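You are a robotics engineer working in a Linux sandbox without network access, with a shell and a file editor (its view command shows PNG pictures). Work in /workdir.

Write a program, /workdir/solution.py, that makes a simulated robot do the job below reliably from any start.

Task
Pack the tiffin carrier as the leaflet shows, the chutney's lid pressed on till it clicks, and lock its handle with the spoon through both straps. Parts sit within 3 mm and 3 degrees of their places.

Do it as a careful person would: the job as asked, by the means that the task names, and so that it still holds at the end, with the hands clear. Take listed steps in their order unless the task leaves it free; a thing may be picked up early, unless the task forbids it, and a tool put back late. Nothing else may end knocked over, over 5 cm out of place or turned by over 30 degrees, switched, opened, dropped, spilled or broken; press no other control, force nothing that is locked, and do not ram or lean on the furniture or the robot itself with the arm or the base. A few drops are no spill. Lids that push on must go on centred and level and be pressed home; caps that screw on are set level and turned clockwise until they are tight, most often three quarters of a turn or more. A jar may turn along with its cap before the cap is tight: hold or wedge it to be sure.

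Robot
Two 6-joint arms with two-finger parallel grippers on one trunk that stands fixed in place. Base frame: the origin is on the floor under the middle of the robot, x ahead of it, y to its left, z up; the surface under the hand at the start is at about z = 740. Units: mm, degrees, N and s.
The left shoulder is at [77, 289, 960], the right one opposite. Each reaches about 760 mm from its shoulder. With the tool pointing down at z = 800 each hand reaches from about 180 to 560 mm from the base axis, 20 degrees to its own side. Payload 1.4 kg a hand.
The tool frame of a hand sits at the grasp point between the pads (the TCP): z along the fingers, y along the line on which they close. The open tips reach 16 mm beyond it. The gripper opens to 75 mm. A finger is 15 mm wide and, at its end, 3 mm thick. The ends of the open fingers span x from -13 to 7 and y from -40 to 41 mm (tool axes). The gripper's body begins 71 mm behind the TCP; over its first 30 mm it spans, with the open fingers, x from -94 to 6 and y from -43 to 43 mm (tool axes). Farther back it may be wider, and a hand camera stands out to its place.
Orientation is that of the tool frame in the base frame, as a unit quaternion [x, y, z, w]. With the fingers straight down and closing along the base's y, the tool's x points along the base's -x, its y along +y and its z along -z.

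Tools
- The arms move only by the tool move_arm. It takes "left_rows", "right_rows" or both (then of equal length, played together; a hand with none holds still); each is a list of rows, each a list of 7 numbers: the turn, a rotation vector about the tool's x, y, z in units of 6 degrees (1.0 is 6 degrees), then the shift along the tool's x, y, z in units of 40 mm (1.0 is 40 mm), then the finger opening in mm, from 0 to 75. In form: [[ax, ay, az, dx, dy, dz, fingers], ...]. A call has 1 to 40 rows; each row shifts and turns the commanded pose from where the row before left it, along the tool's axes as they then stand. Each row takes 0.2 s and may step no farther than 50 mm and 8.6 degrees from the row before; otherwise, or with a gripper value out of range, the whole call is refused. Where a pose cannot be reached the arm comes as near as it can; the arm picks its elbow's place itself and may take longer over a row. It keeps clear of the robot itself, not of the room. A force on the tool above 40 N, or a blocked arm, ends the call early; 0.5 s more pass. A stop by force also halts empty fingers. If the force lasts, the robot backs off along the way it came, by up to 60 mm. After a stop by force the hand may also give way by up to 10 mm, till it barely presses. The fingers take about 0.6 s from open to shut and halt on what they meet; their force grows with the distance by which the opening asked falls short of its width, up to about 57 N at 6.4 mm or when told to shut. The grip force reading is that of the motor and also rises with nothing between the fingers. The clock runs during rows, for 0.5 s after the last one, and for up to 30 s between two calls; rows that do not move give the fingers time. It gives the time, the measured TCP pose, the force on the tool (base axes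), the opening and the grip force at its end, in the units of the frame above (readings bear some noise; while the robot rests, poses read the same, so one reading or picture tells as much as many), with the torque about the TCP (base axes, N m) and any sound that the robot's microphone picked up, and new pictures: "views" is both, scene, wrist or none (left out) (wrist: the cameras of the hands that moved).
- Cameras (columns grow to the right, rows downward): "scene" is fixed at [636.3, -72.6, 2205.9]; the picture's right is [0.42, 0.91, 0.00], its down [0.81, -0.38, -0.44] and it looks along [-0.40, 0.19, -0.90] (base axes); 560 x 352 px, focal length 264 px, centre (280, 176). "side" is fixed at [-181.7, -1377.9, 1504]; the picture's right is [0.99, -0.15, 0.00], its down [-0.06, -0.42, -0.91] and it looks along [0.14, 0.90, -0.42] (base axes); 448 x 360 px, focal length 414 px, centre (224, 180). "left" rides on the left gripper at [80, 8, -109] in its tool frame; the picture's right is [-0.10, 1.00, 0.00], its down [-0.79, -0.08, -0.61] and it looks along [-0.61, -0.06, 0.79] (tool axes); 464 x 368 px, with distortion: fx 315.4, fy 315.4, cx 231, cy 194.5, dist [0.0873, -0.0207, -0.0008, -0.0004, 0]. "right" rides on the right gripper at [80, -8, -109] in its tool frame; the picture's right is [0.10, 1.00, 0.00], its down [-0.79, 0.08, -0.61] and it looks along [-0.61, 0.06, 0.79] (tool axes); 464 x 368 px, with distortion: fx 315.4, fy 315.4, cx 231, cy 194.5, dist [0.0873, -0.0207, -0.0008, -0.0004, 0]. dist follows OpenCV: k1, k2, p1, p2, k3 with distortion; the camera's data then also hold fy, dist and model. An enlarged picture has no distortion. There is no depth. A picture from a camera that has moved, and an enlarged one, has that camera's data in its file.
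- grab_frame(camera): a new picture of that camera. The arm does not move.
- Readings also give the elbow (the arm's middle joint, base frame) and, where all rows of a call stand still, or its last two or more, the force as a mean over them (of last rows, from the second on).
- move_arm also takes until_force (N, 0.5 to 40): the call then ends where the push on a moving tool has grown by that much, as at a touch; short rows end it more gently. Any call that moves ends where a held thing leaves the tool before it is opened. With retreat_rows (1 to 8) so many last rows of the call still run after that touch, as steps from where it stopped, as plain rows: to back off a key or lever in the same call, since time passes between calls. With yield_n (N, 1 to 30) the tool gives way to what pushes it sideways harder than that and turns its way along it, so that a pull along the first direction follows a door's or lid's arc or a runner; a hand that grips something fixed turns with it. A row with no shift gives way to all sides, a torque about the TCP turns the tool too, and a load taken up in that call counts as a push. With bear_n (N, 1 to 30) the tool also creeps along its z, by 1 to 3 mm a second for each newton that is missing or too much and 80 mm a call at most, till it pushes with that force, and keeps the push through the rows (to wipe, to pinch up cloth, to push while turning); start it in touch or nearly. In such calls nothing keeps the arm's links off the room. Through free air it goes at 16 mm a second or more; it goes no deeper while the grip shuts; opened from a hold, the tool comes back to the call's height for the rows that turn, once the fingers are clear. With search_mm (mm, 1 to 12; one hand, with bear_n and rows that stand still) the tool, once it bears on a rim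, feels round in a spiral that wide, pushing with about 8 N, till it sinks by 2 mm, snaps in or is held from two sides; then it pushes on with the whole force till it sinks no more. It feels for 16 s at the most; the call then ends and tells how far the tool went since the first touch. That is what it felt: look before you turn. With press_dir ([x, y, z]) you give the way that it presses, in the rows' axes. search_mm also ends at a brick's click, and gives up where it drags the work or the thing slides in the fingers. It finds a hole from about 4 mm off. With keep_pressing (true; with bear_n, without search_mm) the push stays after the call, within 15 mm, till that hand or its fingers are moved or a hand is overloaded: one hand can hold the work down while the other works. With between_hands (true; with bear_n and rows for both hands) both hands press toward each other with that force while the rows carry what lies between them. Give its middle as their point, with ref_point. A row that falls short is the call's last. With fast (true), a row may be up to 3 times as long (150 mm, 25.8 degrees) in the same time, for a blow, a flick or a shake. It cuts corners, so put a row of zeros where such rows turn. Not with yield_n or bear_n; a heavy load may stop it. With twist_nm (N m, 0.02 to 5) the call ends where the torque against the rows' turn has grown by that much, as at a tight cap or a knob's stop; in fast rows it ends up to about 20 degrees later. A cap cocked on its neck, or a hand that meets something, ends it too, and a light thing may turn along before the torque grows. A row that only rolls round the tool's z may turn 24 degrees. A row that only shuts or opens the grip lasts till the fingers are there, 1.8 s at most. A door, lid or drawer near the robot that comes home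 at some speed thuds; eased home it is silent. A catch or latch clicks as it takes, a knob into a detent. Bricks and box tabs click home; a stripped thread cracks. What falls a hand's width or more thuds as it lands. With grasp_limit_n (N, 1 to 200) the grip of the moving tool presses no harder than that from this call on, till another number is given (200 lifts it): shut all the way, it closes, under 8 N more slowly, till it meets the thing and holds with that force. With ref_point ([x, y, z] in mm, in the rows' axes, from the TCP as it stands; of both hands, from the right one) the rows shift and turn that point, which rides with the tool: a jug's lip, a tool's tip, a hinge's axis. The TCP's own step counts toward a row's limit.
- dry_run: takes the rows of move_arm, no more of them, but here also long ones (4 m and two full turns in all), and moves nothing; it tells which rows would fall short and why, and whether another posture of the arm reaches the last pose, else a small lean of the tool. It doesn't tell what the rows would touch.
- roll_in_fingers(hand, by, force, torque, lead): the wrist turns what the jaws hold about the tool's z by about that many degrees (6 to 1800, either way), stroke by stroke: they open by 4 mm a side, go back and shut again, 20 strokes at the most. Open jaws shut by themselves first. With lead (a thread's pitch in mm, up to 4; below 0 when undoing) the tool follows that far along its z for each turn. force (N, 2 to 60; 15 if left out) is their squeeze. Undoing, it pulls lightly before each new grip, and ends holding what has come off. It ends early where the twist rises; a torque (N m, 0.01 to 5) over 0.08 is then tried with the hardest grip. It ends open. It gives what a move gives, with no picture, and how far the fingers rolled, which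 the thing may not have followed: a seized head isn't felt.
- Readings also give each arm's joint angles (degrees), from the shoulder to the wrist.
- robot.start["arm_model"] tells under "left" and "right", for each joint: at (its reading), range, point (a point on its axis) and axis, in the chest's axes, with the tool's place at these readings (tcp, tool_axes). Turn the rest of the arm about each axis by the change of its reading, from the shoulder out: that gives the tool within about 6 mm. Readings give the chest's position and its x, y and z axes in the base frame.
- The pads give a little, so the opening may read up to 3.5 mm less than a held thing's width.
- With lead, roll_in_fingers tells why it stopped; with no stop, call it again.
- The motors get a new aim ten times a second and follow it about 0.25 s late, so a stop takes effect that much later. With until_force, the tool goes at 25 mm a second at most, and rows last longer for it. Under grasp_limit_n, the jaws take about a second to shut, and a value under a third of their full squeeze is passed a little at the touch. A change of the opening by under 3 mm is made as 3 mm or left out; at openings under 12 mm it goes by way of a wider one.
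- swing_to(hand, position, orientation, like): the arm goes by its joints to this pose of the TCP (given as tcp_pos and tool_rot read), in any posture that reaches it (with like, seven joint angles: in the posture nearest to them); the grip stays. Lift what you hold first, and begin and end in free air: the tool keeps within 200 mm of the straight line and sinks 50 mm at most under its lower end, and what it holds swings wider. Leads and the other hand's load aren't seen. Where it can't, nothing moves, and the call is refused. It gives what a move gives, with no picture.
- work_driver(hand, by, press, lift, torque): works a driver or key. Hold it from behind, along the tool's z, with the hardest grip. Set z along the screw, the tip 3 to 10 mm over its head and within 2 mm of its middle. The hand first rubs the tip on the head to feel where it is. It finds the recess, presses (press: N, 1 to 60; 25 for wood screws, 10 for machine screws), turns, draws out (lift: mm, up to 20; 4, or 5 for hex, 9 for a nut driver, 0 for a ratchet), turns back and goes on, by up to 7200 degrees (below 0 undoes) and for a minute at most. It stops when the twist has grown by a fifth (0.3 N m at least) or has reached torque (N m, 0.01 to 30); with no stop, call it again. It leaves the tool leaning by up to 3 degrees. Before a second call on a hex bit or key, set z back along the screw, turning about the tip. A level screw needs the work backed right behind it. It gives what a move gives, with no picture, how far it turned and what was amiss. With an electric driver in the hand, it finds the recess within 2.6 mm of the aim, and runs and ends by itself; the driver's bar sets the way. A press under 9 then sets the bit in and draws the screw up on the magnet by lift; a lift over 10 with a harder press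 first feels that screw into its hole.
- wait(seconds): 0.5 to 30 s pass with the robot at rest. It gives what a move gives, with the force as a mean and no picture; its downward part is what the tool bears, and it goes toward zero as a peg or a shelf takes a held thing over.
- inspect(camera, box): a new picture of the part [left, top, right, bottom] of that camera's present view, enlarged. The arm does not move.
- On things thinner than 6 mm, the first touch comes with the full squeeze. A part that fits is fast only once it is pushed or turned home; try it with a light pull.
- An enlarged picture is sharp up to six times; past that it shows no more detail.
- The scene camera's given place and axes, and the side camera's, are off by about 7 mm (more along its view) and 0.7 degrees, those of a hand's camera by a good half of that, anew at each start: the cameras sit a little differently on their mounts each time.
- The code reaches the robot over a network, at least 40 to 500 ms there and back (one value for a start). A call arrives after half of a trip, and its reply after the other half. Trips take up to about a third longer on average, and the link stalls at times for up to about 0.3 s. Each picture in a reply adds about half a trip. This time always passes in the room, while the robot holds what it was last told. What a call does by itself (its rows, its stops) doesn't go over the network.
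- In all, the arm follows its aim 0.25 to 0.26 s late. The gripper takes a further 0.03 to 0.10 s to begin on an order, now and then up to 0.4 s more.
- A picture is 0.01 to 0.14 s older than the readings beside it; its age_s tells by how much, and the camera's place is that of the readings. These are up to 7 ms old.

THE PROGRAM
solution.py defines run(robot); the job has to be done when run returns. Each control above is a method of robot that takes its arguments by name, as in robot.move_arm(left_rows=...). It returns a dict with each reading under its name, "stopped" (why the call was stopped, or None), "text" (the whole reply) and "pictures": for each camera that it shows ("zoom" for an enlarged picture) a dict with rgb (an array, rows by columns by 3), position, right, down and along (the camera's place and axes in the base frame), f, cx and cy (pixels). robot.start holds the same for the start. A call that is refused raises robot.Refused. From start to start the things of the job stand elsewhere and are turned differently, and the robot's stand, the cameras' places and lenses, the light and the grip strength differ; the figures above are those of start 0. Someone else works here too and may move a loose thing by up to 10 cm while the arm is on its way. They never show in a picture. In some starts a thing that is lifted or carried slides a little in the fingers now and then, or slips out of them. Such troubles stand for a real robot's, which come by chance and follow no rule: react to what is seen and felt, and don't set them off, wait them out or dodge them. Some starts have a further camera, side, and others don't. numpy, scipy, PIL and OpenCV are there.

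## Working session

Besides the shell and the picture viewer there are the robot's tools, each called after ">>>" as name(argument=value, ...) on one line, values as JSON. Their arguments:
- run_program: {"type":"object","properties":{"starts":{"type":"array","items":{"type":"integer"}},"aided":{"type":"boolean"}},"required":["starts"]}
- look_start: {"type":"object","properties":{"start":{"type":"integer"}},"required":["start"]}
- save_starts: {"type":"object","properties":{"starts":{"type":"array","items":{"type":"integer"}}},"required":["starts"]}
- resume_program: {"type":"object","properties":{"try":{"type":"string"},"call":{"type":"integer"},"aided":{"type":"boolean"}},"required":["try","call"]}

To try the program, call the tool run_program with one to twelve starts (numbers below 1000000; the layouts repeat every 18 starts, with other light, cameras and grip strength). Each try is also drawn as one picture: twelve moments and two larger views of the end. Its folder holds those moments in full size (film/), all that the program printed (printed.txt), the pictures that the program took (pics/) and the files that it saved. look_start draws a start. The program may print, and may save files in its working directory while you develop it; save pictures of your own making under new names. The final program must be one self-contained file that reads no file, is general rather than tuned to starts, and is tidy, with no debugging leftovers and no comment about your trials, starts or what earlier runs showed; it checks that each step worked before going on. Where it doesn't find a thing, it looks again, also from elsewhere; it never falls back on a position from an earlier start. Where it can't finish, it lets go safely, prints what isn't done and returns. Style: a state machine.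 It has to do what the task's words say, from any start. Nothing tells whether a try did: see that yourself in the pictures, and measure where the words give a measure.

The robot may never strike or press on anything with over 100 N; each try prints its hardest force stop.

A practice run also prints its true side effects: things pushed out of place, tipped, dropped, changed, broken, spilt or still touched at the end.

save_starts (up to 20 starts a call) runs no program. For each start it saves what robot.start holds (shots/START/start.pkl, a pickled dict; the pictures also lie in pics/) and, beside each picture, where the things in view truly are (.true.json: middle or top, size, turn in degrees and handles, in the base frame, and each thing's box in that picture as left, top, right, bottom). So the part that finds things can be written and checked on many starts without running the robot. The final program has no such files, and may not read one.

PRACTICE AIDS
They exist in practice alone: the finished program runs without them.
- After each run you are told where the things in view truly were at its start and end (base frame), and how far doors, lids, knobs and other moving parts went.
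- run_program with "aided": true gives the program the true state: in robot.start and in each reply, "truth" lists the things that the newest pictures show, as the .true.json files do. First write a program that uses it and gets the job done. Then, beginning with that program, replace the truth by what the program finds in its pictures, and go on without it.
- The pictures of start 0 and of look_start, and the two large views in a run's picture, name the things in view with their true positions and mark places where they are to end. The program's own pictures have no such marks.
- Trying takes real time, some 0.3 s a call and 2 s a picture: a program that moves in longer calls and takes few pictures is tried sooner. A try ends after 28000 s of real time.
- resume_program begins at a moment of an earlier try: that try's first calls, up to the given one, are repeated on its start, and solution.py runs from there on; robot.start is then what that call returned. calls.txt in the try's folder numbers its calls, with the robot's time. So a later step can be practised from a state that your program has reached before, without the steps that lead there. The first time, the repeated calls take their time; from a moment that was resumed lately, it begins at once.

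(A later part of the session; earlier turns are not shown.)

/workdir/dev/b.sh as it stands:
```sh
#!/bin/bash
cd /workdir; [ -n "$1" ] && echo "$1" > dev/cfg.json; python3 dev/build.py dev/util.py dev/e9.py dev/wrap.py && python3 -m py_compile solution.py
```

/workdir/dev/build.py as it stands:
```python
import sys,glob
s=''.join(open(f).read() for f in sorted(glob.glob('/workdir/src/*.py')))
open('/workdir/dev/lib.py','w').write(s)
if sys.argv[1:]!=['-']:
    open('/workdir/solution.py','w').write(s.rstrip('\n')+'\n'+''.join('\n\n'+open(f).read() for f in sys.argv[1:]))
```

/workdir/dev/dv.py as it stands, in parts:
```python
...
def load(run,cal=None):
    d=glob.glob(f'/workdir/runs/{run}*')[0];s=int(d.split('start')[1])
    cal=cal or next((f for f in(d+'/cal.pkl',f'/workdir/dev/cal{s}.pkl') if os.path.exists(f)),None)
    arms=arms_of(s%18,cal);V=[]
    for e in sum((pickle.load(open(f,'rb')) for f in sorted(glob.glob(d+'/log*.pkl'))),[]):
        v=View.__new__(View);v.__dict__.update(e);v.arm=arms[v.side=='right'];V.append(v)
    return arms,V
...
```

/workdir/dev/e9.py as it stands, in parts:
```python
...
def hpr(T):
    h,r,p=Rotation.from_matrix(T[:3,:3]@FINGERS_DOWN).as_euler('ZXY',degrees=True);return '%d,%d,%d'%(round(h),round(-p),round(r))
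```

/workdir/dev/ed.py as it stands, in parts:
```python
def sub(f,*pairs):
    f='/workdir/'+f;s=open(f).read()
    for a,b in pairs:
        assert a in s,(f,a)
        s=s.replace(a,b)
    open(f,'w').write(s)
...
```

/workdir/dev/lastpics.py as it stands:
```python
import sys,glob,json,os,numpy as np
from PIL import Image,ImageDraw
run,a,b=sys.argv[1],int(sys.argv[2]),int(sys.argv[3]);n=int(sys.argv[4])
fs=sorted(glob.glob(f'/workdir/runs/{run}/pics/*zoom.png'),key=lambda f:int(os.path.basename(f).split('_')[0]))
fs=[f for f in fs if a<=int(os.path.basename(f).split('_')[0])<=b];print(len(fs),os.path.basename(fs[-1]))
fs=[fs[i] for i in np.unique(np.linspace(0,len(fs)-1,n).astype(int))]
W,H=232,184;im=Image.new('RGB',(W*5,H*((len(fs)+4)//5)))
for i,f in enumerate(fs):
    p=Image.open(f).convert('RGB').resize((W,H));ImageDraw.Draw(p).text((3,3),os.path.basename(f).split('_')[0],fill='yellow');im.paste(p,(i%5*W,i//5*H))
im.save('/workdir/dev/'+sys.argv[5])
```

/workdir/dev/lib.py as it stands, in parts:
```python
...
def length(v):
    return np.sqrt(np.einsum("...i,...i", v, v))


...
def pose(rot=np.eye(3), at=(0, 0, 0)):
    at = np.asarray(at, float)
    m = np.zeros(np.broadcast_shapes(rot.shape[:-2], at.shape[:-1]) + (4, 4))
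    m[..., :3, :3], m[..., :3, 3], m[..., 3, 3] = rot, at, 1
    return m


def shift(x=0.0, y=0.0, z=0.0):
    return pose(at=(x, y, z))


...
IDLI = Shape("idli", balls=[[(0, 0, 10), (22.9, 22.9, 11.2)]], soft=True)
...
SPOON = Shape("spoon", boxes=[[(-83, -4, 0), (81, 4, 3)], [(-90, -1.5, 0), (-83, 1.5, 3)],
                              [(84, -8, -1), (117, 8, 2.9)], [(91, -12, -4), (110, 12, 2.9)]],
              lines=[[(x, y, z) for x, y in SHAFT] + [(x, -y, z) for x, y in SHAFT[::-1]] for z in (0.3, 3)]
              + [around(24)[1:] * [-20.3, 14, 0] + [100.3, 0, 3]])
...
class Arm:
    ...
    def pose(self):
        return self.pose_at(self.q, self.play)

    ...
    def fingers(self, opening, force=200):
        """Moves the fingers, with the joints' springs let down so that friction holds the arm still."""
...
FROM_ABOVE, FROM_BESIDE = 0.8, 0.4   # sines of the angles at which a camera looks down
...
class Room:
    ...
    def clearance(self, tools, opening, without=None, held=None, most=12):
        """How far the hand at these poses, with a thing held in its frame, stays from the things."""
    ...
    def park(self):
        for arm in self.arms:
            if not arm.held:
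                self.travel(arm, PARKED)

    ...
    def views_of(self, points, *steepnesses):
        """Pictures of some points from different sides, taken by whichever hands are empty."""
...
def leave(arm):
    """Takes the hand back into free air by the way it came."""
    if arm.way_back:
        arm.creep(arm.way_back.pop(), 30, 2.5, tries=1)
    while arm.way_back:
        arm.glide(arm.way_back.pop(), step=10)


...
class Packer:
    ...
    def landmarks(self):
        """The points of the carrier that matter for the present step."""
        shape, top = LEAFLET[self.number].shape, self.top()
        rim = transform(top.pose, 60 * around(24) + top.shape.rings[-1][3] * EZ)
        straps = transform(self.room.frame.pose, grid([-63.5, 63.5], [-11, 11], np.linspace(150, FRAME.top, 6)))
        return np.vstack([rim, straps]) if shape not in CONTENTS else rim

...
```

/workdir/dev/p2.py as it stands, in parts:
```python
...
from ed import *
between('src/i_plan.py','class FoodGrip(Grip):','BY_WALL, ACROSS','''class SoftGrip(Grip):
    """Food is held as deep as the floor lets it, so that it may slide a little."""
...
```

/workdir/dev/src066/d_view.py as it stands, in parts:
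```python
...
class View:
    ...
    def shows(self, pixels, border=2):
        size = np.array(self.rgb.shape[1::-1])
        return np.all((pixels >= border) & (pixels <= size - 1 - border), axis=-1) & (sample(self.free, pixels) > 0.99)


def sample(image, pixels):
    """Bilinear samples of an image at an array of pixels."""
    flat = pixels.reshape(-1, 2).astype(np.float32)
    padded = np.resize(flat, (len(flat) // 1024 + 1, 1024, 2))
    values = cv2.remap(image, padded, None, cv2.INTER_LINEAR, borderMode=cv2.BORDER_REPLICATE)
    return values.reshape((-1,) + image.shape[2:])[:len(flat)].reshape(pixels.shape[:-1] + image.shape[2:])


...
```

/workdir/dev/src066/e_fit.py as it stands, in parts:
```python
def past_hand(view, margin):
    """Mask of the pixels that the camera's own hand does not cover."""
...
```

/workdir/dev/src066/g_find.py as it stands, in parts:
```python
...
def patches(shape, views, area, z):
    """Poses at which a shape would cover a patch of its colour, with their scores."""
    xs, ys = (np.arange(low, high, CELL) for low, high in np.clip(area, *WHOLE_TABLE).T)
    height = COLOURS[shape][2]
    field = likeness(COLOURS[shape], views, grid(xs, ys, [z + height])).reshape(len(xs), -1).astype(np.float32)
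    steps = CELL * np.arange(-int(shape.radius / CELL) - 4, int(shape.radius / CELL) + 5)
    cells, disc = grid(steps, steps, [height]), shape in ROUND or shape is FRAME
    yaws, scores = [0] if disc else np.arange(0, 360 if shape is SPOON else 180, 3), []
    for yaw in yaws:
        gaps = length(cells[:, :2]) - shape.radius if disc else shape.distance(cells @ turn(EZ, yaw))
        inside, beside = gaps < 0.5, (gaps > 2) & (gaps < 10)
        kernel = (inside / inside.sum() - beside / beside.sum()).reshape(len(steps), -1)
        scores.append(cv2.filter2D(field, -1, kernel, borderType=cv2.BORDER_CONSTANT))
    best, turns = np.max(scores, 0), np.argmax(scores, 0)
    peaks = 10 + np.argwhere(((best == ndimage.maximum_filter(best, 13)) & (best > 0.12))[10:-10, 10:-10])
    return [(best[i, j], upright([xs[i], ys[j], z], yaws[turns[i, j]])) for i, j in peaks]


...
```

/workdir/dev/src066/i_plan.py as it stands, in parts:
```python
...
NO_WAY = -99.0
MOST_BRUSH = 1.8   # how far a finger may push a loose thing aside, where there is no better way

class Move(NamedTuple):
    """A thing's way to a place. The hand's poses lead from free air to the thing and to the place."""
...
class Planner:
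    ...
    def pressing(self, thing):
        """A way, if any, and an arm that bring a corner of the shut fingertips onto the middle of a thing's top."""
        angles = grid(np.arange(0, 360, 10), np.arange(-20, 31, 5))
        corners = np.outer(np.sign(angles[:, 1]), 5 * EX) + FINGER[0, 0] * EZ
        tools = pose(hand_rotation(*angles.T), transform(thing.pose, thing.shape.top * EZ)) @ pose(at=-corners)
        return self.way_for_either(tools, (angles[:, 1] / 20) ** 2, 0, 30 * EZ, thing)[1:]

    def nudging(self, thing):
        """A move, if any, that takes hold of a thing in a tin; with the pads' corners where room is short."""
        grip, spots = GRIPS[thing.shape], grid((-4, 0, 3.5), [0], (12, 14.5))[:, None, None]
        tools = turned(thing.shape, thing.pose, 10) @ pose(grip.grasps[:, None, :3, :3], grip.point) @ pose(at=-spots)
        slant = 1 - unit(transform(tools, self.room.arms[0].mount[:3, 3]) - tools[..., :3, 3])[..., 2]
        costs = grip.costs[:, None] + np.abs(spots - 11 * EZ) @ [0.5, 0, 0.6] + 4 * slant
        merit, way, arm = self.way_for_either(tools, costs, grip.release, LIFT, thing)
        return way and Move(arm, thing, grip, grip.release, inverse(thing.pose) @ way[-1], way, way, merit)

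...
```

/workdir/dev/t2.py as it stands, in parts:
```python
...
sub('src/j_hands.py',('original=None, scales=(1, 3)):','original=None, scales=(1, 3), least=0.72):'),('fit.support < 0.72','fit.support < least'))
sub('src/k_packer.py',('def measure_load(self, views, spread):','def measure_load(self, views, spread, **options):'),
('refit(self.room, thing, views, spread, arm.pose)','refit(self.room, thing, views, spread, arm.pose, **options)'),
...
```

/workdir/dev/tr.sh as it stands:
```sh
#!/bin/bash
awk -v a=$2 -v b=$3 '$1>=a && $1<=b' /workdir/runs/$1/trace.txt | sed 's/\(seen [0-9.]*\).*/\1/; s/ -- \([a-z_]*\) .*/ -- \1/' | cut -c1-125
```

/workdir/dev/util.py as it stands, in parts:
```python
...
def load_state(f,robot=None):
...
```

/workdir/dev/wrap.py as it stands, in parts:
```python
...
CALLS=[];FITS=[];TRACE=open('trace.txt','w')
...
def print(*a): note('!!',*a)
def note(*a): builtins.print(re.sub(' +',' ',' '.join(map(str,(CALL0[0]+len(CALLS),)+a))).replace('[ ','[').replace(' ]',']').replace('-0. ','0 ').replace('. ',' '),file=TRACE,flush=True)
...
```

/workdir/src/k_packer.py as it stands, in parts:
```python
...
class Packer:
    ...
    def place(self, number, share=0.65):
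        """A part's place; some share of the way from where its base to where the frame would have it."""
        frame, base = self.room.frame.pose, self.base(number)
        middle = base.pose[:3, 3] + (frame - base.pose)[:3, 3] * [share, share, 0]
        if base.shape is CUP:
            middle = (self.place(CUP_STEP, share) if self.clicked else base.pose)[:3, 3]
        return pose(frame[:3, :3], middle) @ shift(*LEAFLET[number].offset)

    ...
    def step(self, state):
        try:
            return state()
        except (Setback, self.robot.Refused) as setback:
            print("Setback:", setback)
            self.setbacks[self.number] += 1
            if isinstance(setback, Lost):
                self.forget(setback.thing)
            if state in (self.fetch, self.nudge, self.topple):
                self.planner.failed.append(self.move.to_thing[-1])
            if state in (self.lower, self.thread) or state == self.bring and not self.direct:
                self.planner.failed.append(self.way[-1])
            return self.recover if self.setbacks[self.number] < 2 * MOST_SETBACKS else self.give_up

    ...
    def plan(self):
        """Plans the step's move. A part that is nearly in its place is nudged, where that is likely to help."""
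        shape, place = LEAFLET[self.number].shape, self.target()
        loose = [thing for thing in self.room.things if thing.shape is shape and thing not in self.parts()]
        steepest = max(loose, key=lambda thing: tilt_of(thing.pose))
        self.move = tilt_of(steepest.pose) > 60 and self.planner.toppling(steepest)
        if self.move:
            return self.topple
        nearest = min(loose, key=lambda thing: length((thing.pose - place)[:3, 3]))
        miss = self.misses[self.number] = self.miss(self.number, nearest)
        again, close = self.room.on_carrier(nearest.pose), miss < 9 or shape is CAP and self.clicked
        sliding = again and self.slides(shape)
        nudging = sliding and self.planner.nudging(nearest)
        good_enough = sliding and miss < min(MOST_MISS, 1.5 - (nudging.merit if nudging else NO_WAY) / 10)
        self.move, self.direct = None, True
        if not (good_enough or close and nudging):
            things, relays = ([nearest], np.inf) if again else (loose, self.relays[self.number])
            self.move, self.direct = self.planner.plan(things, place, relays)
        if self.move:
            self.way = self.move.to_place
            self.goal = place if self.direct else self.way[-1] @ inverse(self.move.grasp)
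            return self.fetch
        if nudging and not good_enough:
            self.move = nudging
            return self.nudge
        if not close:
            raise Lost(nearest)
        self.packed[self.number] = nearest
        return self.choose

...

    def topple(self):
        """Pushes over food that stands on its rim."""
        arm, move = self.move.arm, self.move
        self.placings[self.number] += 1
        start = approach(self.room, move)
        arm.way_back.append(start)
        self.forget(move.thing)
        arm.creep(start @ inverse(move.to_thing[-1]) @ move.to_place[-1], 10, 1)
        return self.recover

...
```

```bash
cd /workdir; cat src/d_view.py src/f_calibrate.py | cut -c1-125; grep -ln "survey" dev/*.py
```

```text
# ----------------------------------------------------------------------------------------------
# Pictures
# ----------------------------------------------------------------------------------------------

def camera_pose(picture):
    axes = np.array([picture["right"], picture["down"], picture["along"]]).T
    return pose(Rotation.from_matrix(axes).as_matrix(), picture["position"])


class View:
    """A picture from a hand camera with the state of the arm that took it."""

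    def __init__(self, arm, picture):
        self.arm, self.rgb = arm, np.ascontiguousarray(picture["rgb"], np.uint8)
        self.focal = picture["f"]
        self.centre = np.array([picture["cx"], picture["cy"]]) - 0.5
        self.lens = np.array(picture.get("dist", np.zeros(5)), float)
        self.q = arm.chain.backward(camera_pose(picture) @ inverse(arm.read_mount))
        self.play, self.width, self.screening = arm.play.copy(), arm.width, [STAND]
        self.place()

    def place(self, slack=0.0):
        self.hand = self.arm.pose_at(self.q, self.play + slack)
        self.pose = self.hand @ self.arm.mount

    @cached_property
    def free(self):
        return past_hand(self, int(2 + self.focal / 130)).astype(np.float32)

    @cached_property
    def smooth(self):
        return cv2.GaussianBlur(self.rgb.astype(np.float32), (0, 0), 0.7)

    @cached_property
    def grain(self):
        """The edge strength that noise alone gives."""
        strips = cv2.blur(self.smooth, (1, 7))
        return max(0.8, np.percentile(length(strips[:, 2:] - strips[:, :-2]), 35))

    def tints(self, pixels):
        """Logarithms of red over green, blue over green, and green, all relative to the table's."""
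        red, green, blue = np.moveaxis(np.log((sample(self.smooth, pixels) + 1) / self.arm.table_colour), -1, 0)
        return np.stack([red - green, blue - green, green], -1)

    def project(self, points):
        """Pixels of points; far outside the picture for those behind or beside the camera."""
        local = transform(inverse(self.pose), points)
        flat = np.clip(local[..., :2] / np.maximum(local[..., 2:], 1e-3), -1.25, 1.25)
        x, y = flat[..., 0], flat[..., 1]
        k1, k2, p1, p2, _ = self.lens
        r2 = x * x + y * y
        grow = 1 + k1 * r2 + k2 * r2 * r2 + 2 * p1 * y + 2 * p2 * x
        return self.focal * np.stack([x * grow + p2 * r2, y * grow + p1 * r2], -1) + self.centre

    def flatten(self, pixels):
        """Undistorted picture coordinates, as seen at unit depth."""
        flat = (np.reshape(pixels, (-1, 1, 2)) - self.centre) / self.focal
        return cv2.undistortPoints(flat, np.eye(3), self.lens)[:, 0]

    def rays(self, pixels):
        flat = self.flatten(pixels)
        return unit(np.c_[flat, np.ones(len(flat))]) @ self.pose[:3, :3].T

    def shows(self, pixels, border=2):
        size = np.array(self.rgb.shape[1::-1])
        return np.all((pixels >= border) & (pixels <= size - 1 - border), axis=-1) & (sample(self.free, pixels) > 0.99)


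def sample(image, pixels):
    """Bilinear samples of an image at an array of pixels."""
    flat = pixels.reshape(-1, 2).astype(np.float32)
    padded = np.resize(flat, (len(flat) // 1024 + 1, 1024, 2))
    values = cv2.remap(image, padded, None, cv2.INTER_LINEAR, borderMode=cv2.BORDER_REPLICATE)
    return values.reshape((-1,) + image.shape[2:])[:len(flat)].reshape(pixels.shape[:-1] + image.shape[2:])


def nearest_point(eyes, rays):
    """The point nearest to some rays, and how well they fix it."""
    across = np.eye(3) - rays[:, :, None] * rays[:, None, :]
    total = across.sum(0) + 1e-9 * np.eye(3)
    return np.linalg.solve(total, np.einsum("nij,nj->i", across, eyes)), np.linalg.eigvalsh(total)[0]


# ----------------------------------------------------------------------------------------------
# Calibration: the arms' joint errors from features that many pictures share
# ----------------------------------------------------------------------------------------------

def feature_tracks(views):
    """Lists of (view number, picture coordinates), one list for each feature of the room."""
    sift = cv2.SIFT_create(900, contrastThreshold=0.02, enable_precise_upscale=True)
    spots, codes = [], []
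    for view in views:
        grey = cv2.cvtColor(view.rgb, cv2.COLOR_RGB2GRAY)
        keys, code = sift.detectAndCompute(grey, past_hand(view, 7).astype(np.uint8))
        spots.append(view.flatten([k.pt for k in keys]) if keys else np.zeros((0, 2)))
        codes.append(np.sqrt(code / code.sum(1, keepdims=True)) if keys else np.zeros((0, 128)))
    links = []
    for i, j in itertools.combinations(range(len(views)), 2):
        unlike = 1 - codes[i] @ codes[j].T
        if min(unlike.shape) < 12:
            continue
        own, other = np.arange(len(unlike)), unlike.argmin(1)
        best, second = np.partition(unlike, 1, axis=1)[:, :2].T
        own = own[(unlike.argmin(0)[other] == own) & (best < 0.55 * second)]
        if len(own) < 12:
            continue
        _, agree = cv2.findEssentialMat(spots[i][own], spots[j][other[own]], np.eye(3), cv2.RANSAC,
                                        0.99, 0.8 / views[i].focal, 200)
        if agree is not None and agree.sum() >= 10 and agree.mean() > 0.5:
            links += [(best[a], (i, a), (j, other[a])) for a in own[agree.ravel() > 0]]
    track_of = {}
    for _, a, b in sorted(links):
        first, second = (track_of.setdefault(key, dict([key])) for key in (a, b))
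        if not first.keys() & second.keys():
            first.update(second)
            track_of.update((key, first) for key in second.items())
    tracks = {id(track): track for track in track_of.values() if len(track) >= 3}
    return [[(i, spots[i][k]) for i, k in track.items()] for track in tracks.values()]


class Calibration:
    """Bundle adjustment of each arm's joint offsets, base error, flex and camera mount."""

    ARM_SPREAD = np.r_[1, 1, 1, 4, 4, 4, 20, 10, 10, 1, 1, 1, 0.25 * FLEX + 1e-3, [4] * 3, [0.4] * 3]
    VIEW_SPREAD = np.array([0.05, 0.02, 0.02, 0.03, 0.04, 0.04])

    def __init__(self, arms, views):
        self.arms, self.views = arms, views
        self.mounts = [arm.mount for arm in arms]
        self.own = [[i for i, view in enumerate(views) if view.arm is arm] for arm in arms]
        self.spread = np.r_[np.tile(self.ARM_SPREAD, len(arms)), np.tile(self.VIEW_SPREAD, len(views))]
        self.values = np.zeros(len(self.spread))
        self.apply()
        points, seen = [], []
        for track in feature_tracks(views):
            cameras = np.array([views[i].pose for i, _ in track])
            rays = unit(np.array([camera[:3, :3] @ np.r_[flat, 1] for camera, (_, flat) in zip(cameras, track)]))
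            point, firmness = nearest_point(cameras[:, :3, 3], rays)
            if firmness > 0.04 and transform(inverse(cameras), point)[:, 2].min() > 80:
                seen += [(i, len(points), *flat) for i, flat in track]
                points.append(point)
        if len(points) < 60:
            raise Setback("the pictures share too few features to calibrate the arms")
        seen = np.array(seen)
        self.points, self.flat = np.array(points), seen[:, 2:]
        self.view_index, self.point_index = seen[:, :2].T.astype(int)

    def arm_poses(self, number, values, slack):
        """Sets an arm's errors. Gives its cameras, and how far its readings are off near the table,
        where they are right on average: that ties the calibration to the robot's base frame."""
        arm, views = self.arms[number], [self.views[i] for i in self.own[number]]
        arm.offsets, arm.base_error, arm.flex = values[:6], values[6:12], FLEX + values[12:18]
        arm.mount = nudged(np.eye(4), values[18:]) @ self.mounts[number]
        links = arm.link_angles(np.array([v.q for v in views]), np.array([v.play for v in views]) + slack)
        spots = grid([270, 420], arm.sign * np.array([100, 250, 400]), [TABLE_Z + 60])
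        off = arm.pose_at(arm.chain.backward(pose(FINGERS_DOWN, spots)))[:, :3, 3] - spots
        return arm.chain.forward(links) @ arm.mount, (off / [8, 8, 2]).ravel()

    def apply(self):
        """Takes on the present values and notes how cameras and base frame move with each."""
        size = len(self.ARM_SPREAD)
        per_arm, per_view = np.split(self.values.copy(), [size * len(self.arms)])
        self.motion = np.zeros((len(self.views), 6, len(self.values)))
        self.normal, self.slope = np.diag(self.spread**-2.0), self.values / self.spread**2
        for number, (values, own) in enumerate(zip(per_arm.reshape(-1, size), self.own)):
            slack, span = per_view.reshape(-1, 6)[own], slice(size * number, size * (number + 1))
            varied = [self.arm_poses(number, values + 1e-3 * e, slack) for e in np.eye(size)]
            cameras, off = self.arm_poses(number, values, slack)
            self.motion[own, :, span] = 1e3 * np.stack([twist_between(cameras, c) for c, _ in varied], -1)
            tie = 1e3 * np.array([o - off for _, o in varied])
            self.normal[span, span] += tie @ tie.T
            self.slope[span] += tie @ off
            for i, view_slack in zip(own, slack):
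                view, first = self.views[i], len(per_arm) + 6 * i
                view.place(view_slack)
                links = view.arm.link_angles(view.q)
                self.motion[i, :, first:first + 6] = view.arm.chain.jacobian(links, view.pose[:3, 3])

    def step(self, tolerance):
        """One robust Gauss-Newton step; returns the misses in pixels before it."""
        vi, pi = self.view_index, self.point_index
        cameras = np.array([view.pose for view in self.views])[vi]
        to_camera, ray = np.swapaxes(cameras[:, :3, :3], 1, 2), self.points[pi] - cameras[:, :3, 3]
        local = np.einsum("nij,nj->ni", to_camera, ray)
        depth, focal = np.maximum(local[:, 2:], 20), self.views[0].focal
        miss = focal * (local[:, :2] / depth - self.flat)
        weight = (local[:, 2] > 20) / (0.5 * tolerance * (1 + (length(miss) / tolerance) ** 2 / 2))
        by_point = to_camera[:, :2] - (local[:, :2] / depth)[:, :, None] * to_camera[:, 2:]
        by_point *= (focal * weight[:, None] / depth)[:, :, None]
        by_camera = np.concatenate([-by_point, np.radians(by_point @ skew(ray))], 2)

        def summed(index, count, a, b):
            total = np.zeros((count, a.shape[2], b.shape[2]))
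            np.add.at(total, index, np.swapaxes(a, 1, 2) @ b)
            return total

        n, m, rest = len(self.views), len(self.points), (miss * weight[:, None])[:, :, None]
        point_inverse = np.linalg.inv(summed(pi, m, by_point, by_point) + 1e-6 * np.eye(3))
        point_slope = summed(pi, m, by_point, rest)
        cross = summed(pi * n + vi, m * n, by_camera, by_point).reshape(m, 6 * n, 3)
        carried = cross @ point_inverse
        normal = -np.tensordot(carried, cross, ([0, 2], [0, 2])).reshape(n, 6, n, 6)
        normal[np.arange(n), :, np.arange(n)] += summed(vi, n, by_camera, by_camera)
        slope = summed(vi, n, by_camera, rest).ravel() - (carried @ point_slope).sum(0).ravel()
        motion = self.motion.reshape(6 * n, -1)
        change = -np.linalg.solve(motion.T @ normal.reshape(6 * n, -1) @ motion + self.normal,
                                  motion.T @ slope + self.slope)
        self.points -= (point_inverse @ (point_slope + ((motion @ change) @ cross)[:, :, None]))[:, :, 0]
        self.values += change
        self.apply()
        return length(miss)

    def solve(self):
        for tolerance in (60, 40, 30, 20, 10, 10, 5, 5, 3, 2, 1.5, 1, 1, 0.7, 0.7, 0.7):
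            misses = self.step(tolerance)
        if np.median(misses) > 0.8:
            raise Setback("the arms' calibration does not fit the pictures")
        return np.median(misses)


dev/e6.py
dev/e9.py
dev/final066.py
dev/fr.py
dev/lib.py
dev/lib039.py
dev/t51.py
dev/x2.py
dev/x3.py
dev/x4.py
```

```bash
cd /workdir; grep -n "smooth\|\.free\b" src/*.py | cut -c1-150; grep -n "def with_straps" -A22 src/g_find.py
```

```text
src/d_view.py:31:    def smooth(self):
src/d_view.py:37:        strips = cv2.blur(self.smooth, (1, 7))
src/d_view.py:42:        red, green, blue = np.moveaxis(np.log((sample(self.smooth, pixels) + 1) / self.arm.table_colour), -1, 0)
src/d_view.py:66:        return np.all((pixels >= border) & (pixels <= size - 1 - border), axis=-1) & (sample(self.free, pixels) > 0.99)
src/e_fit.py:45:            colours = np.mean([sample(view.smooth, spots + s * ways[:, None]) for s in beside], axis=0)
src/g_find.py:23:    return np.median(np.vstack([sample(view.smooth, p[view.shows(p)]) for view, p in zip(views, pixels)]), axis=0)
src/g_find.py:131:        slope = np.sqrt(sum(np.sum(d**2, -1) for d in np.gradient(view.smooth, axis=(0, 1)))) / view.grain
118:def with_straps(foot, views):
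119-    """The pose of the frame, given that of its round foot: turned so that its straps lie on edges."""
120-    def on_edges(at):
121-        return EdgeProfiles(STRAP_EDGES, at, views, np.zeros(6), at, (), 0).nearest(np.zeros(7), 2.5)[1].sum()
122-
123-    return max((foot @ upright([0, 0, 0], yaw) for yaw in range(0, 180, 2)), key=on_edges)
124-
125-
126-def find_carrier(rim_height, views, others, area):
127-    """The pose of the frame, from the ring of edges that the uppermost rim on it makes."""
128-    xs, ys = (np.arange(low, high, 1.5) for low, high in np.transpose(area))
129-    spots, field = grid(xs, ys, [TABLE_Z + rim_height]), 0
130-    for view in views:
131-        slope = np.sqrt(sum(np.sum(d**2, -1) for d in np.gradient(view.smooth, axis=(0, 1)))) / view.grain
132-        field += sample(np.float32(slope**2 / (slope**2 + 9)), view.project(spots)) * view.shows(view.project(spots))
133-    ring = np.float32(np.abs(1.5 * np.hypot(*np.ogrid[-45:46, -45:46]) - 59) < 2)
134-    scores = cv2.filter2D(np.float32(field).reshape(len(xs), -1), -1, ring - ring.mean(),
135-                          borderType=cv2.BORDER_CONSTANT)
136-    peaks = np.flatnonzero(scores == ndimage.maximum_filter(scores, 13))
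137-    for x, y, _ in spots[peaks[np.argsort(-scores.flat[peaks])[:8]]]:
138-        stack = Thing(Shape("stack", rings=[(0, 58, 0, rim_height)]), shift(x, y, TABLE_Z))
139-        if not any(overlap(stack, other) for other in others):
140-            fit = Fit(FRAME, with_straps(stack.pose, views), views, [2, 2, 1, 0, 0, 2], [stack, *others])
```

```bash
cd /workdir; dev/tr.sh 067_start153 556 660 | grep -v '^[0-9]* -- \|fingers' | cut -c1-112 | awk '!/ F[0-9]* idli/ || $1<594 || $1>=628' | head -48; python3 dev/lastpics.py 067_start153 555 960 20 l153.png
```

```text
556 settle r [482.5 -37.2 849.] [0.6 0.6 -0.2 0.1 -0.1 0.] F [-1.6 -0.9 -1.6]
557 settle r [482.5 -37.2 876.3] [-0.2 0.1 -2 0 0 0.1] F [-6 -4 -1.6]
563 F97 tin [124] [499.4 -9.7 785.] d [-0.6 0.4 0.2 0 0 0.] sup 0.93 seen 0.79
563 F98 tin [125] [498.9 -10.1 784.4] d [-0.6 -0.4 -0.6 0 0 -0.] sup 0.92 seen 0.68
563 F99 idli [124, 125] [484.5 -32.4 790.1] d [1.5 1.1 0.1 0 0 -0.] sup 0.96 seen 1.67
563 !! OFF [-1.2 1.6 0.1] t0.0 [6]
566 == MOVE 6 idli r 130,5,4 -77,5,4 m-15.9 
569 F100 idli [126] [365 -26.1 740.5] d [0.5 0 0.3 0 0 0.] sup 1.00 seen 1.00
570 settle r [369.6 -28.4 788.7] [-1 -0.2 -0.5 -0.3 0.2 0.1] F [-0.1 0.7 1.8]
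571 F101 idli [127] [365.2 -26.2 740.7] d [0.2 -0.1 0.2 0 0 0.] sup 1.00 seen 1.00
572 settle r [368.1 -28.3 773.6] [0.5 -0.4 1 -0.1 0 0.] F [0.3 0.1 0.9]
573 settle r [367.6 -28.1 759.] [-0.1 -0.6 -0.3 -0.1 0 -0.2] F [0.8 0.6 1.1]
573 settle r [367.6 -28.1 759.] [-0.1 -0.6 -0.3 -0.1 0 -0.2] F [0.8 0.6 1.1]
577 settle r [369.6 -29.1 797.2] [0.7 0.6 0.1 0 -0.2 -0.1] F [-1 0.5 -2.1]
578 settle r [372.3 -29 823.8] [0.6 -0.1 0 0 -0.1 -0.1] F [-1.2 0 -2.3]
579 F102 idli [128] [370.6 -27.1 806.7] d [0.2 -0.2 0.2 0 0 -0.] sup 0.95 seen 0.67
582 F103 tin [129] [498.9 -10.4 785.4] d [-0.6 -0.7 0.4 0 0 0.] sup 0.92 seen 0.42
585 F104 idli [130] [484.1 16.3 860.2] d [-0.1 0.3 0.2 0 0 0.] sup 1.00 seen 0.66
586 settle r [483.3 19.7 871.] [0 -0.6 -0.8 -0.1 0.1 -0.1] F [6.3 4.7 2.5]
589 settle r [483.4 19.3 854.1] [-0.5 -0.7 -1.2 0 0 -0.1] F [-6.8 -3.7 -1.1]
590 settle r [483.4 19.5 838.] [0 -0.6 -1.2 -0.1 0.1 -0.1] F [1.2 1.1 1.2]
594 settle r [483.3 19.7 822.] [1.9 -2.4 11.5 -0.8 -1.1 0.] F [3.3 2.6 7.6]
594 !! Setback: the idli is held up
596 settle r [484.4 18.3 855.7] [-0.2 -1.2 -3.8 -0.1 0.2 0.1] F [-5.3 -4.7 -1.8]
597 settle r [483.3 19.7 877.] [0.9 0.1 -2.4 0 0 -0.] F [-2.9 -1.4 -0.8]
599 F105 tin [131] [499.1 -10.4 784.1] d [0.2 0 -1.2 0 0 0.] sup 0.90 seen 0.42
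607 F107 tin [133] [499.6 -10.6 784.6] d [0.5 -0.3 0.5 0 0 0.] sup 0.98 seen 0.65
607 F108 tin [134] [499.2 -10 784.5] d [0.1 0.3 0.3 0 0 -0.] sup 0.90 seen 0.57
612 settle r [484 20.6 870.] [0 0.1 -0.6 0.4 0 -0.] F [-7.3 -4.6 -1.]
614 settle r [484 20.6 853.3] [-0.3 0.1 -2.3 0.2 0.4 -0.] F [5.3 2.8 -0.3]
616 settle r [484 20.6 837.1] [0.3 0 -0.3 0.3 0.1 -0.] F [1.2 1.6 -0.4]
617 settle r [484 20.6 821.] [0.3 -0.1 -0.6 0 0.3 0.] F [-1.5 -0.8 1.4]
617 settle r [484 20.6 821.] [0.3 -0.1 -0.6 0 0.3 0.] F [-1.5 -0.8 1.4]
620 settle r [485.1 20.9 849.2] [1.6 1.1 2.7 0.1 -0.4 0.] F [-6.4 -4.3 -1.1]
621 settle r [484.4 20.5 875.8] [1.5 1 1.9 0.3 -0.6 0.] F [-6.7 -4.6 -2.3]
627 F110 tin [135] [496.5 -8 785.3] d [-2.6 2.4 1.2 0 0 0.] sup 0.82 seen 0.75
627 F111 tin [135] [496.4 -7.9 785.6] d [-2.7 2.4 1.5 0 0 0.] sup 0.83 seen 0.75
627 F112 tin [136] [495.8 -7.5 785.] d [-0.7 0.5 -0.3 0 0 0.] sup 0.94 seen 0.73
627 !! OFF [-5.9 3.3 -1.5] t0.0 
628 !! Setback: the idli is not where it was
640 F116 idli [140, 142, 141] [488.1 -38.1 790.4] d [8.3 -6.2 0 0 0 0.] sup 0.47 seen 2.61
640 F117 idli [140, 142, 141] [486 -34.8 795.7] d [6.1 -2.8 5.3 6.7 -33.2 0.8] sup 0.55 seen 2.55
640 F118 idli [140, 142, 141] [485.2 -36.2 814.] d [-4.4 -3.8 0.7 0 -0.7 -5.5] sup 0.59 seen 2.61
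640 F119 idli [140, 142, 141] [486.4 -27.1 810.9] d [-2.1 0.4 -2.4 -0.6 0.9 -12.8] sup 0.63 seen 2.55
640 F120 idli [140, 142, 141] [482.7 -20.4 818.3] d [-2.4 3.3 5.1 15.5 -10.8 -18.4] sup 0.59 seen 2.84
640 F121 idli [140, 142, 141] [476.5 -18.2 815.1] d [-3.8 4 1.8 -11.9 0.1 -32.6] sup 0.69 seen 2.59
640 F122 idli [140, 142, 141] [463.1 -20.3 813.6] d [-12.3 3 0.3 -3.8 -2.3 18.4] sup 0.55 seen 2.52
640 F123 idli [140, 142, 141] [464.6 -26.8 817.6] d [-7.1 -0.1 4.4 3.7 5.8 5.4] sup 0.59 seen 2.64
70 953_zoom.png
```

View /workdir/dev/l153.png

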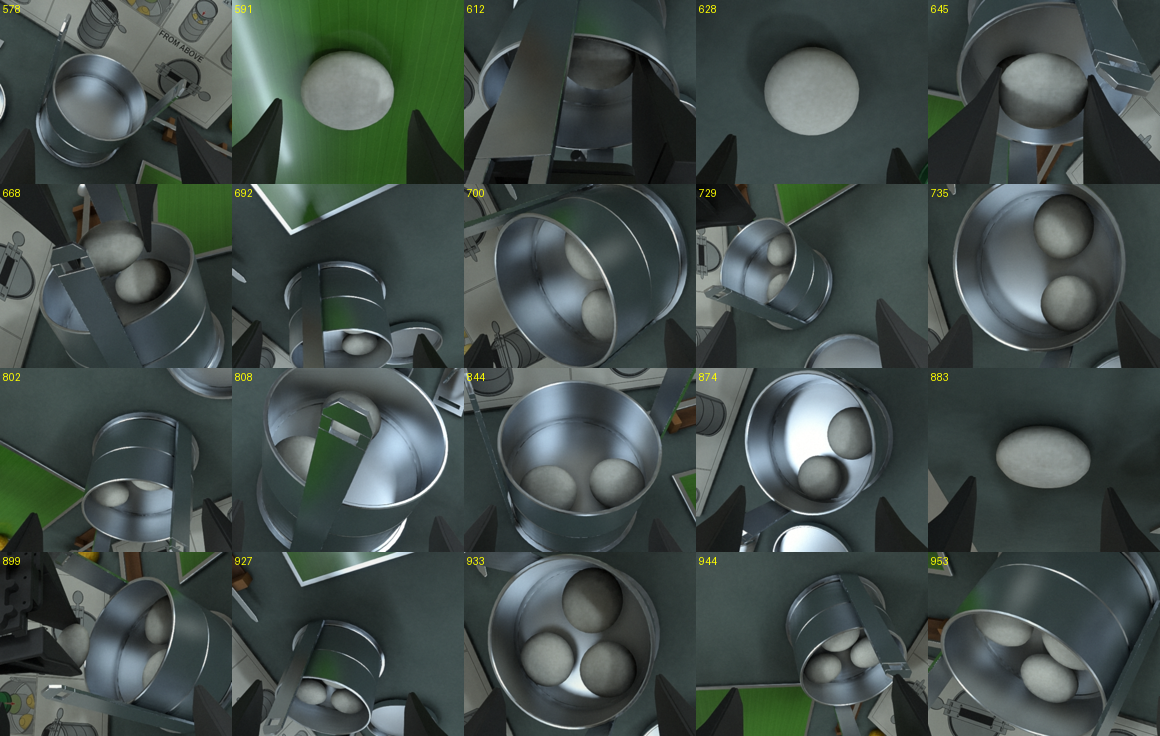

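```bash
cd /workdir/dev; cat > truth.py <<'E'
"""RUN name a b : true poses of named things when they change (aided dev runs)"""
import pickle,sys
C=pickle.load(open(f'/workdir/runs/{sys.argv[1]}/calls.pkl','rb'));last=None
for i,(n,k,o) in enumerate(C,1):
    if int(sys.argv[3])<=i<=int(sys.argv[4]) and n!='move_arm':
        t=o.get('truth');t=t['things'] if isinstance(t,dict) else t
        s=sorted((x['name'].split()[-1],*map(int,x['centre']),int(x['yaw']) if 'frame' in x['name'] else x['tilt']) for x in t if any(w in x['name'] for w in sys.argv[2].split(',')))
        new=[x for x in s if x not in (last or [])]
        if new: print(i,*[' '.join(map(str,x))+';' for x in new])
        last=(last or [])[-12:]+s
E
python3 truth.py 067_start153 idli,frame 556 960 | head -40
```

```text
561 frame 498 -6 824 88; idli 365 -24 750 0; idli 484 -30 800 0; idli 653 -350 750 0;
579 idli 370 -24 815 0;
582 idli 486 19 876 1;
585 idli 484 17 869 0;
599 idli 481 15 875 0; idli 485 -31 800 0;
601 idli 487 19 872 1;
625 frame 497 -5 824 87; idli 465 -22 800 0; idli 485 28 800 0;
666 frame 497 -5 824 88; idli 470 -30 800 0; idli 485 27 800 0;
778 idli 471 -30 800 0; idli 483 26 800 0;
807 idli 481 22 800 0;
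825 idli 628 -350 811 0;
827 idli 470 -6 905 0;
830 idli 526 -6 867 0;
854 idli 525 -6 800 0;
```

```bash
cd /workdir; export OMP_NUM_THREADS=1 OPENBLAS_NUM_THREADS=1; sed -n 5,62p src/e_fit.py; grep -n "^LIFT" src/*.py; ls runs/067_start153 | grep 'state08[5-7]' | tr '\n' ' '
```

```text
    for corners in solids + [grid([-94, 9], [-64, 64], [-63, -90])]:
        pixels = view.project(transform(view.hand, corners.reshape(-1, 3)))
        cv2.fillConvexPoly(mask, cv2.convexHull(np.int32(pixels)), 0)
    return cv2.erode(mask, np.ones((2 * margin + 1,) * 2, np.uint8)) > 0


# ----------------------------------------------------------------------------------------------
# Fitting outlines to pictures
# ----------------------------------------------------------------------------------------------

class EdgeProfiles:
    """Edge strength across each visible point of a thing's outline, in some views.

    The unknowns are the thing's shift and turn in some axes and its size, in units of their spread."""

    def __init__(self, shape, at, views, spread, axes, others, reach):
        rows, self.outline = [], []
        for view in views:
            eye = view.pose[:3, 3]
            points, tangents = shape.outline(transform(inverse(at), eye))
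            points, tangents = transform(at, points), tangents @ at[:3, :3].T
            pixels = view.project(points)
            seen = view.shows(pixels, 4)
            seen[seen] = in_sight([Thing(shape, at), *others, *view.screening], points[seen], eye)
            self.outline.append(len(points))
            points, tangents, pixels = points[seen], tangents[seen], pixels[seen]
            ways = unit(view.project(points + 0.1 * tangents) - pixels)
            normals = ways[:, ::-1] * [1, -1]
            by_shift = np.stack([np.sum((view.project(points + 0.1 * e) - pixels) * normals, 1) * 10
                                 for e in np.eye(3)], 1)
            by_turn = np.radians(np.cross(points - axes[:3, 3], by_shift))
            motion = np.c_[by_shift @ axes[:3, :3], by_turn @ axes[:3, :3]] * spread
            growth = np.sum((points - transform(at, shape.middle)) * by_shift, 1) * (0.005 if shape.soft else 0.001)
            rows.append((view, pixels, ways, normals, np.c_[motion, growth]))
        self.motion = np.vstack([row[-1] for row in rows])
        self.half = int(np.clip(reach * length(self.motion).max(initial=0), 0, 110)) + 8
        across, beside = np.arange(-self.half - 1, self.half + 2), np.arange(-3, 4, 1.5)
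        strengths = []
        for view, pixels, ways, normals, _ in rows:
            spots = pixels[:, None] + normals[:, None] * across[:, None]
            colours = np.mean([sample(view.smooth, spots + s * ways[:, None]) for s in beside], axis=0)
            usable = view.shows(spots)
            strengths.append(length(colours[:, 2:] - colours[:, :-2]) * usable[:, 1:-1] / view.grain)
        slope = np.vstack(strengths)
        before, after = np.roll(slope, 1, 1), np.roll(slope, -1, 1)
        self.peaks = np.where((slope > before) & (slope >= after), slope**2 / (slope**2 + 25), 0)
        self.peaks *= (slope > 2.2) * (0.6 + 0.4 * slope / (slope + 15))
        bend = np.minimum(before + after - 2 * slope, -1e-6)
        self.offsets = across[1:-1] + np.clip((before - after) / (2 * bend), -0.5, 0.5)

    def search(self, rng):
        """The unknowns that bring most points near edges, by narrowing down random guesses."""
        guesses, blur = rng.uniform(-2, 2, (2500, 7)), np.inf
        starts = np.arange(len(self.peaks)) * self.peaks.shape[1] + self.half
        for _ in range(9):
            moves = guesses @ self.motion.T
            blur = np.clip(0.16 * np.median(moves.std(0)), 0.8, blur)
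            field = ndimage.gaussian_filter1d(ndimage.maximum_filter1d(self.peaks, 2 * int(blur) + 1), blur)
src/h_room.py:5:LIFT = 55 * EZ
state0852_check.pkl state0852_choose.pkl state0856_choose.pkl state0857_choose.pkl state0857_plan.pkl state0857_recover.pkl state0857_search.pkl state0869_choose.pkl state0871_choose.pkl state0871_plan.pkl state0871_recover.pkl state0871_search.pkl 
```

```bash
cd /workdir; export OMP_NUM_THREADS=1 OPENBLAS_NUM_THREADS=1; sed -n 63,70p src/e_fit.py; python3 - <<'E'
import sys;sys.path.insert(0,'dev')
from ed import *
sub('src/d_view.py',
("return past_hand(self, int(2 + self.focal / 130)).astype(np.float32)","return past_hand(self, int(2 + self.focal / 130)) * np.uint8(255)"),
("(sample(self.free, pixels) > 0.99)","(sample(self.free, pixels) > 252)"),
("""        return cv2.GaussianBlur(self.rgb.astype(np.float32), (0, 0), 0.7)
""","""        return cv2.GaussianBlur(np.uint16(SHADES * self.rgb), (7, 7), 0.7)
"""),
("cv2.blur(self.smooth, (1, 7))","cv2.blur(self.smooth / SHADES, (1, 7))"),
("""    def tints(self, pixels):""","""    def colours(self, pixels):
        return sample(self.smooth, pixels) / SHADES

    def tints(self, pixels):"""),
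("(sample(self.smooth, pixels) + 1)","(self.colours(pixels) + 1)"),
("def camera_pose(picture):","SHADES = np.float32(256)  # to one grey level, in a smoothed picture\n\n\ndef camera_pose(picture):"))
sub('src/e_fit.py',("sample(view.smooth, spots + s * ways[:, None])","view.colours(spots + s * ways[:, None])"),
("moves = guesses @ self.motion.T","moves = np.float32(guesses) @ np.float32(self.motion.T)"))
sub('src/g_find.py',("sample(view.smooth, p[view.shows(p)])","view.colours(p[view.shows(p)])"),
("np.gradient(view.smooth, axis","np.gradient(view.smooth / SHADES, axis"),
("""    yaws, scores = [0] if disc else np.arange(0, 360 if shape is SPOON else 180, 3), []
    for yaw in yaws:
""","""    best, yaws = np.zeros((2, *field.shape))
    for yaw in [0] if disc else range(0, 360 if shape is SPOON else 180, 3):
"""),
("""        scores.append(cv2.filter2D(field, -1, kernel, borderType=cv2.BORDER_CONSTANT))
    best, turns = np.max(scores, 0), np.argmax(scores, 0)
""","""        scores = cv2.filter2D(field, -1, kernel, borderType=cv2.BORDER_CONSTANT)
        best, yaws = np.maximum(scores, best), np.where(scores > best, yaw, yaws)
"""),("yaws[turns[i, j]]","yaws[i, j]"))
E
cd dev; python3 build.py -; python3 t71.py 067_start162 | tr '\n' '|'; python3 -c "
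import numpy as np;print(np.__version__,(np.float32(256)*np.zeros(3,np.uint8)).dtype,(np.zeros(3,np.uint16)/np.float32(256)).dtype,(np.zeros(3,bool)*np.uint8(255)).dtype)"
```

```text
            scores = field.ravel()[starts + np.clip(np.rint(moves), -self.half, self.half).astype(int)].mean(1)
            best = guesses[np.argsort(-scores * (1 - 0.004 * np.sum(guesses**2, 1)))[:40]]
            parents, first, second = best[rng.integers(0, 40, (3, 700))]
            guesses = np.r_[best, parents + 0.45 * (first - second)]
        return best[0]

    def nearest(self, values, tolerance):
        """For each point its miss of the best edge close by, and that edge's worth."""
import 106|50 129 129|feature_tracks  196 200 5.5s |table_colour  202 202 0.0s |table_colour  210 210 0.0s |find_leaflet  219 219 0.0s |likely_poses frame 215 233 0.4s |find frame 243 313 13.3s 1|likely_poses tin 243 243 0.4s |find tin 268 268 1.4s 3|likely_poses lid 268 268 0.4s |find lid 233 277 0.9s 1|likely_poses handle 234 234 0.7s |find handle 265 265 2.3s 1|likely_poses spoon rest 265 265 0.7s |find spoon rest 265 265 0.8s 1|likely_poses spoon 265 265 2.3s |find spoon 265 265 1.3s 1|likely_poses chutney cup 265 265 0.4s |find chutney cup 265 265 0.2s 1|likely_poses chutney lid 265 265 0.4s |find chutney lid 265 265 0.2s 1|likely_poses paddu 265 265 0.4s |find paddu 265 265 0.6s 4|likely_poses laddu 265 265 0.4s |find laddu 265 265 0.4s 2|likely_poses idli 265 265 0.4s |find idli 265 265 1.5s 3|bare_spots  265 265 0.1s |orient [] 265 265|orient 265 265|postures 265 265|postures 265 265|2.3.5 float32 float32 uint8
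```

```bash
cd /workdir; export OMP_NUM_THREADS=1 OPENBLAS_NUM_THREADS=1; grep -n "^PADDU\|^IDLI\|^LADDU" src/*.py | cut -c1-140; python3 - <<'E'
import sys;sys.path.insert(0,'dev')
from ed import *
sub('src/i_plan.py',
("""    def nudging(self, thing):""",'''    def dragging(self, thing, place):
        """A move, if any, in which the shut fingertips rest on food in a tin and draw it toward a place."""
        way, arm = self.pressing(thing)
        if not way:
            return None
        x, y, _ = (place - thing.pose)[:3, 3]
        tools = pose(at=np.linspace([0, 0, -DRAG_DEPTH], [x, y, -DRAG_DEPTH], 12)) @ way[-1]
        clear = list(tools[np.logical_and.accumulate(self.room.clearance(tools, 0, thing) > 0)])
        return Move(arm, thing, None, 0, None, [*way[:-1], tools[0]], clear, 0) if len(clear) > 2 else None

    def nudging(self, thing):'''),
("MOST_BRUSH = 1.8 ","DRAG_DEPTH = 3.0   # how far below the top of food the fingertips are aimed, so that they bear on it lightly\nMOST_BRUSH = 1.8 "))
sub('src/k_packer.py',
("(self.fetch, self.nudge, self.topple)","(self.fetch, self.nudge, self.push)"),
("            return self.topple\n","            return self.push\n"),
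("""        if nudging and not good_enough:
            self.move = nudging
            return self.nudge
""","""        if sliding and not good_enough:
            self.move = nudging or shape.soft and self.planner.dragging(nearest, place)
        if self.move:
            return self.nudge if nudging else self.push
"""),
('''    def topple(self):
        """Pushes over food that stands on its rim."""''','''    def push(self):
        """Moves food with the shut fingertips: over, if it stands on its rim, or else toward its place."""'''),
("        arm.way_back.append(start)\n",""))
E
cd dev; python3 build.py -; cat > t72.py <<'E'
from dv import *
p,_=load_state('/workdir/runs/067_start153/state0857_plan.pkl')
s=p.plan();m=p.move;print(s.__name__,m.arm.side,np.round(m.to_thing[-1][:3],2),len(m.to_place))
for t in p.room.things:
    if t.shape is IDLI: print(np.round(t.pose[:3,3]),bool(p.planner.pressing(t)[0]))
E
python3 t72.py
```

```text
src/bb_parts.py:24:PADDU = Shape("paddu", balls=[[(0, 0, 13), (19.75, 19.75, 14.5)]], soft=True)
src/bb_parts.py:25:IDLI = Shape("idli", balls=[[(0, 0, 10), (22.9, 22.9, 11.2)]], soft=True)
src/bb_parts.py:26:LADDU = Shape("laddu", balls=[[(0, 0, 15), (16.7, 16.7, 16.7)]], soft=True)
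push right [[  0.5   -0.87   0.   471.  ]
 [ -0.87  -0.5    0.   -32.31]
 [  0.     0.    -1.   822.44]] 12
[471. -32. 789.] True
[482.  20. 789.] True
[525.  -9. 789.] True
```

```bash
cd /workdir; cat > dev/x5.py <<'E'
def experiment(p):
    global DRAG_DEPTH
    room=p.room
    def truth():
        room.views_of(p.landmarks(),FROM_ABOVE)
        t=CALLS[-1][2]['truth'];t=t['things'] if isinstance(t,dict) else t
        note('TRUTH',*[(x['name'].split()[-1],*map(int,x['centre'])) for x in t if any(w in x['name'] for w in('idli','frame','tin')) and abs(x['centre'][1])<80])
        room.park()
        return np.array([x['centre'] for x in t if 'idli' in x['name']])
    idlis=sorted([t for t in room.things if t.shape is IDLI],key=lambda t:t.pose[1,3])
    T=truth();off=np.mean([t.pose[:2,3] for t in idlis],0)-T[:,:2].mean(0) if len(T)==3 else np.array([.5,-2.])
    for i,d,depth in TRIALS:
        DRAG_DEPTH=depth;t=idlis[i]
        m=p.move=p.planner.dragging(t,shift(*d)@t.pose)
        if not m: note('TRIAL none');continue
        note('TRIAL',np.round(t.pose[:2,3]-off),d,depth,m.arm.side,hpr(m.to_thing[-1]),len(m.to_place))
        try: p.push()
        except Setback as e: note('TRIAL',e)
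        if t not in room.things: room.things.append(t)
        leave(m.arm);m.arm.fingers(75)
        T=truth()
        for t in idlis:
            e=T[:,:2]+off-t.pose[:2,3];e=e[length(e).argmin()]
            if length(e)<25: t.pose=shift(*e)@t.pose
TRIALS=[(0,(11,0),3),(2,(-8,0),3),(2,(8,0),4.5),(1,(8,0),4.5),(1,(-8,0),2),(2,(0,6),6),(2,(0,-4),3)]
E
dev/b.sh '{"resume":["067_start153",857],"setbacks":-1,"exec":"exec(open(\"/workdir/dev/x5.py\").read(),globals());experiment(p)"}'
```

```text
(no output)
```

>>> resume_program(try="067_start153", call=857, aided=true)

```text
start 153: the program ran to its end; ended at 2895 s after 231 calls; force stops 0; side effects: none; picture: runs/068_start153/film.png
truly, at the start (base frame, mm): carrier frame middle [498.0, -6.0, 824.0], turned 88.0 degrees; tiffin tin middle [286.0, 159.0, 763.0], turned 90.0 degrees; tiffin tin middle [271.0, 311.0, 763.0], turned 88.0 degrees; tiffin tin middle [443.0, 345.0, 763.0], turned 65.0 degrees; shallow tiffin lid middle [454.0, 155.0, 748.0], turned 83.0 degrees; fried paddu dumpling middle [475.0, -271.0, 757.0], turned 145.0 degrees; fried paddu dumpling middle [360.0, -336.0, 757.0], turned -145.0 degrees; fried paddu dumpling middle [282.0, -378.0, 755.0], turned 160.0 degrees; fried paddu dumpling middle [337.0, -115.0, 757.0], turned -172.0 degrees; small idli middle [351.0, -239.0, 754.0], turned 60.0 degrees; small idli middle [653.0, -350.0, 750.0], turned 77.0 degrees; small idli middle [365.0, -24.0, 750.0], turned 62.0 degrees; boondi laddu middle [632.0, -282.0, 755.0], turned 87.0 degrees; boondi laddu middle [427.0, -366.0, 759.0], turned 78.0 degrees; chutney cup middle [274.0, 55.0, 754.0], turned -175.0 degrees; carrier handle middle [563.0, 220.0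, 763.0], turned -90.0 degrees
truly, at the end (base frame, mm): carrier frame middle [497.0, -5.0, 824.0], turned 88.0 degrees; tiffin tin middle [498.0, -5.0, 767.0], turned 29.0 degrees; tiffin tin middle [271.0, 311.0, 763.0], turned 88.0 degrees; tiffin tin middle [497.0, -5.0, 809.0], turned -9.0 degrees; shallow tiffin lid middle [454.0, 155.0, 748.0], turned 83.0 degrees; fried paddu dumpling middle [520.0, 17.0, 761.0], turned -150.0 degrees; fried paddu dumpling middle [522.0, -28.0, 761.0], turned 172.0 degrees; fried paddu dumpling middle [478.0, 18.0, 761.0], turned 88.0 degrees; fried paddu dumpling middle [476.0, -29.0, 761.0], turned 168.0 degrees; small idli middle [476.0, -30.0, 800.0], turned 28.0 degrees; small idli middle [529.0, -5.0, 800.0], turned 74.0 degrees; small idli middle [485.0, 23.0, 800.0], turned -139.0 degrees; boondi laddu middle [632.0, -282.0, 755.0], turned 87.0 degrees; boondi laddu middle [427.0, -366.0, 759.0], turned 78.0 degrees; chutney cup middle [274.0, 55.0, 754.0], turned -175.0 degrees; carrier handle middle [563.0, 220.0, 763.0], turned -90.0 degrees
```

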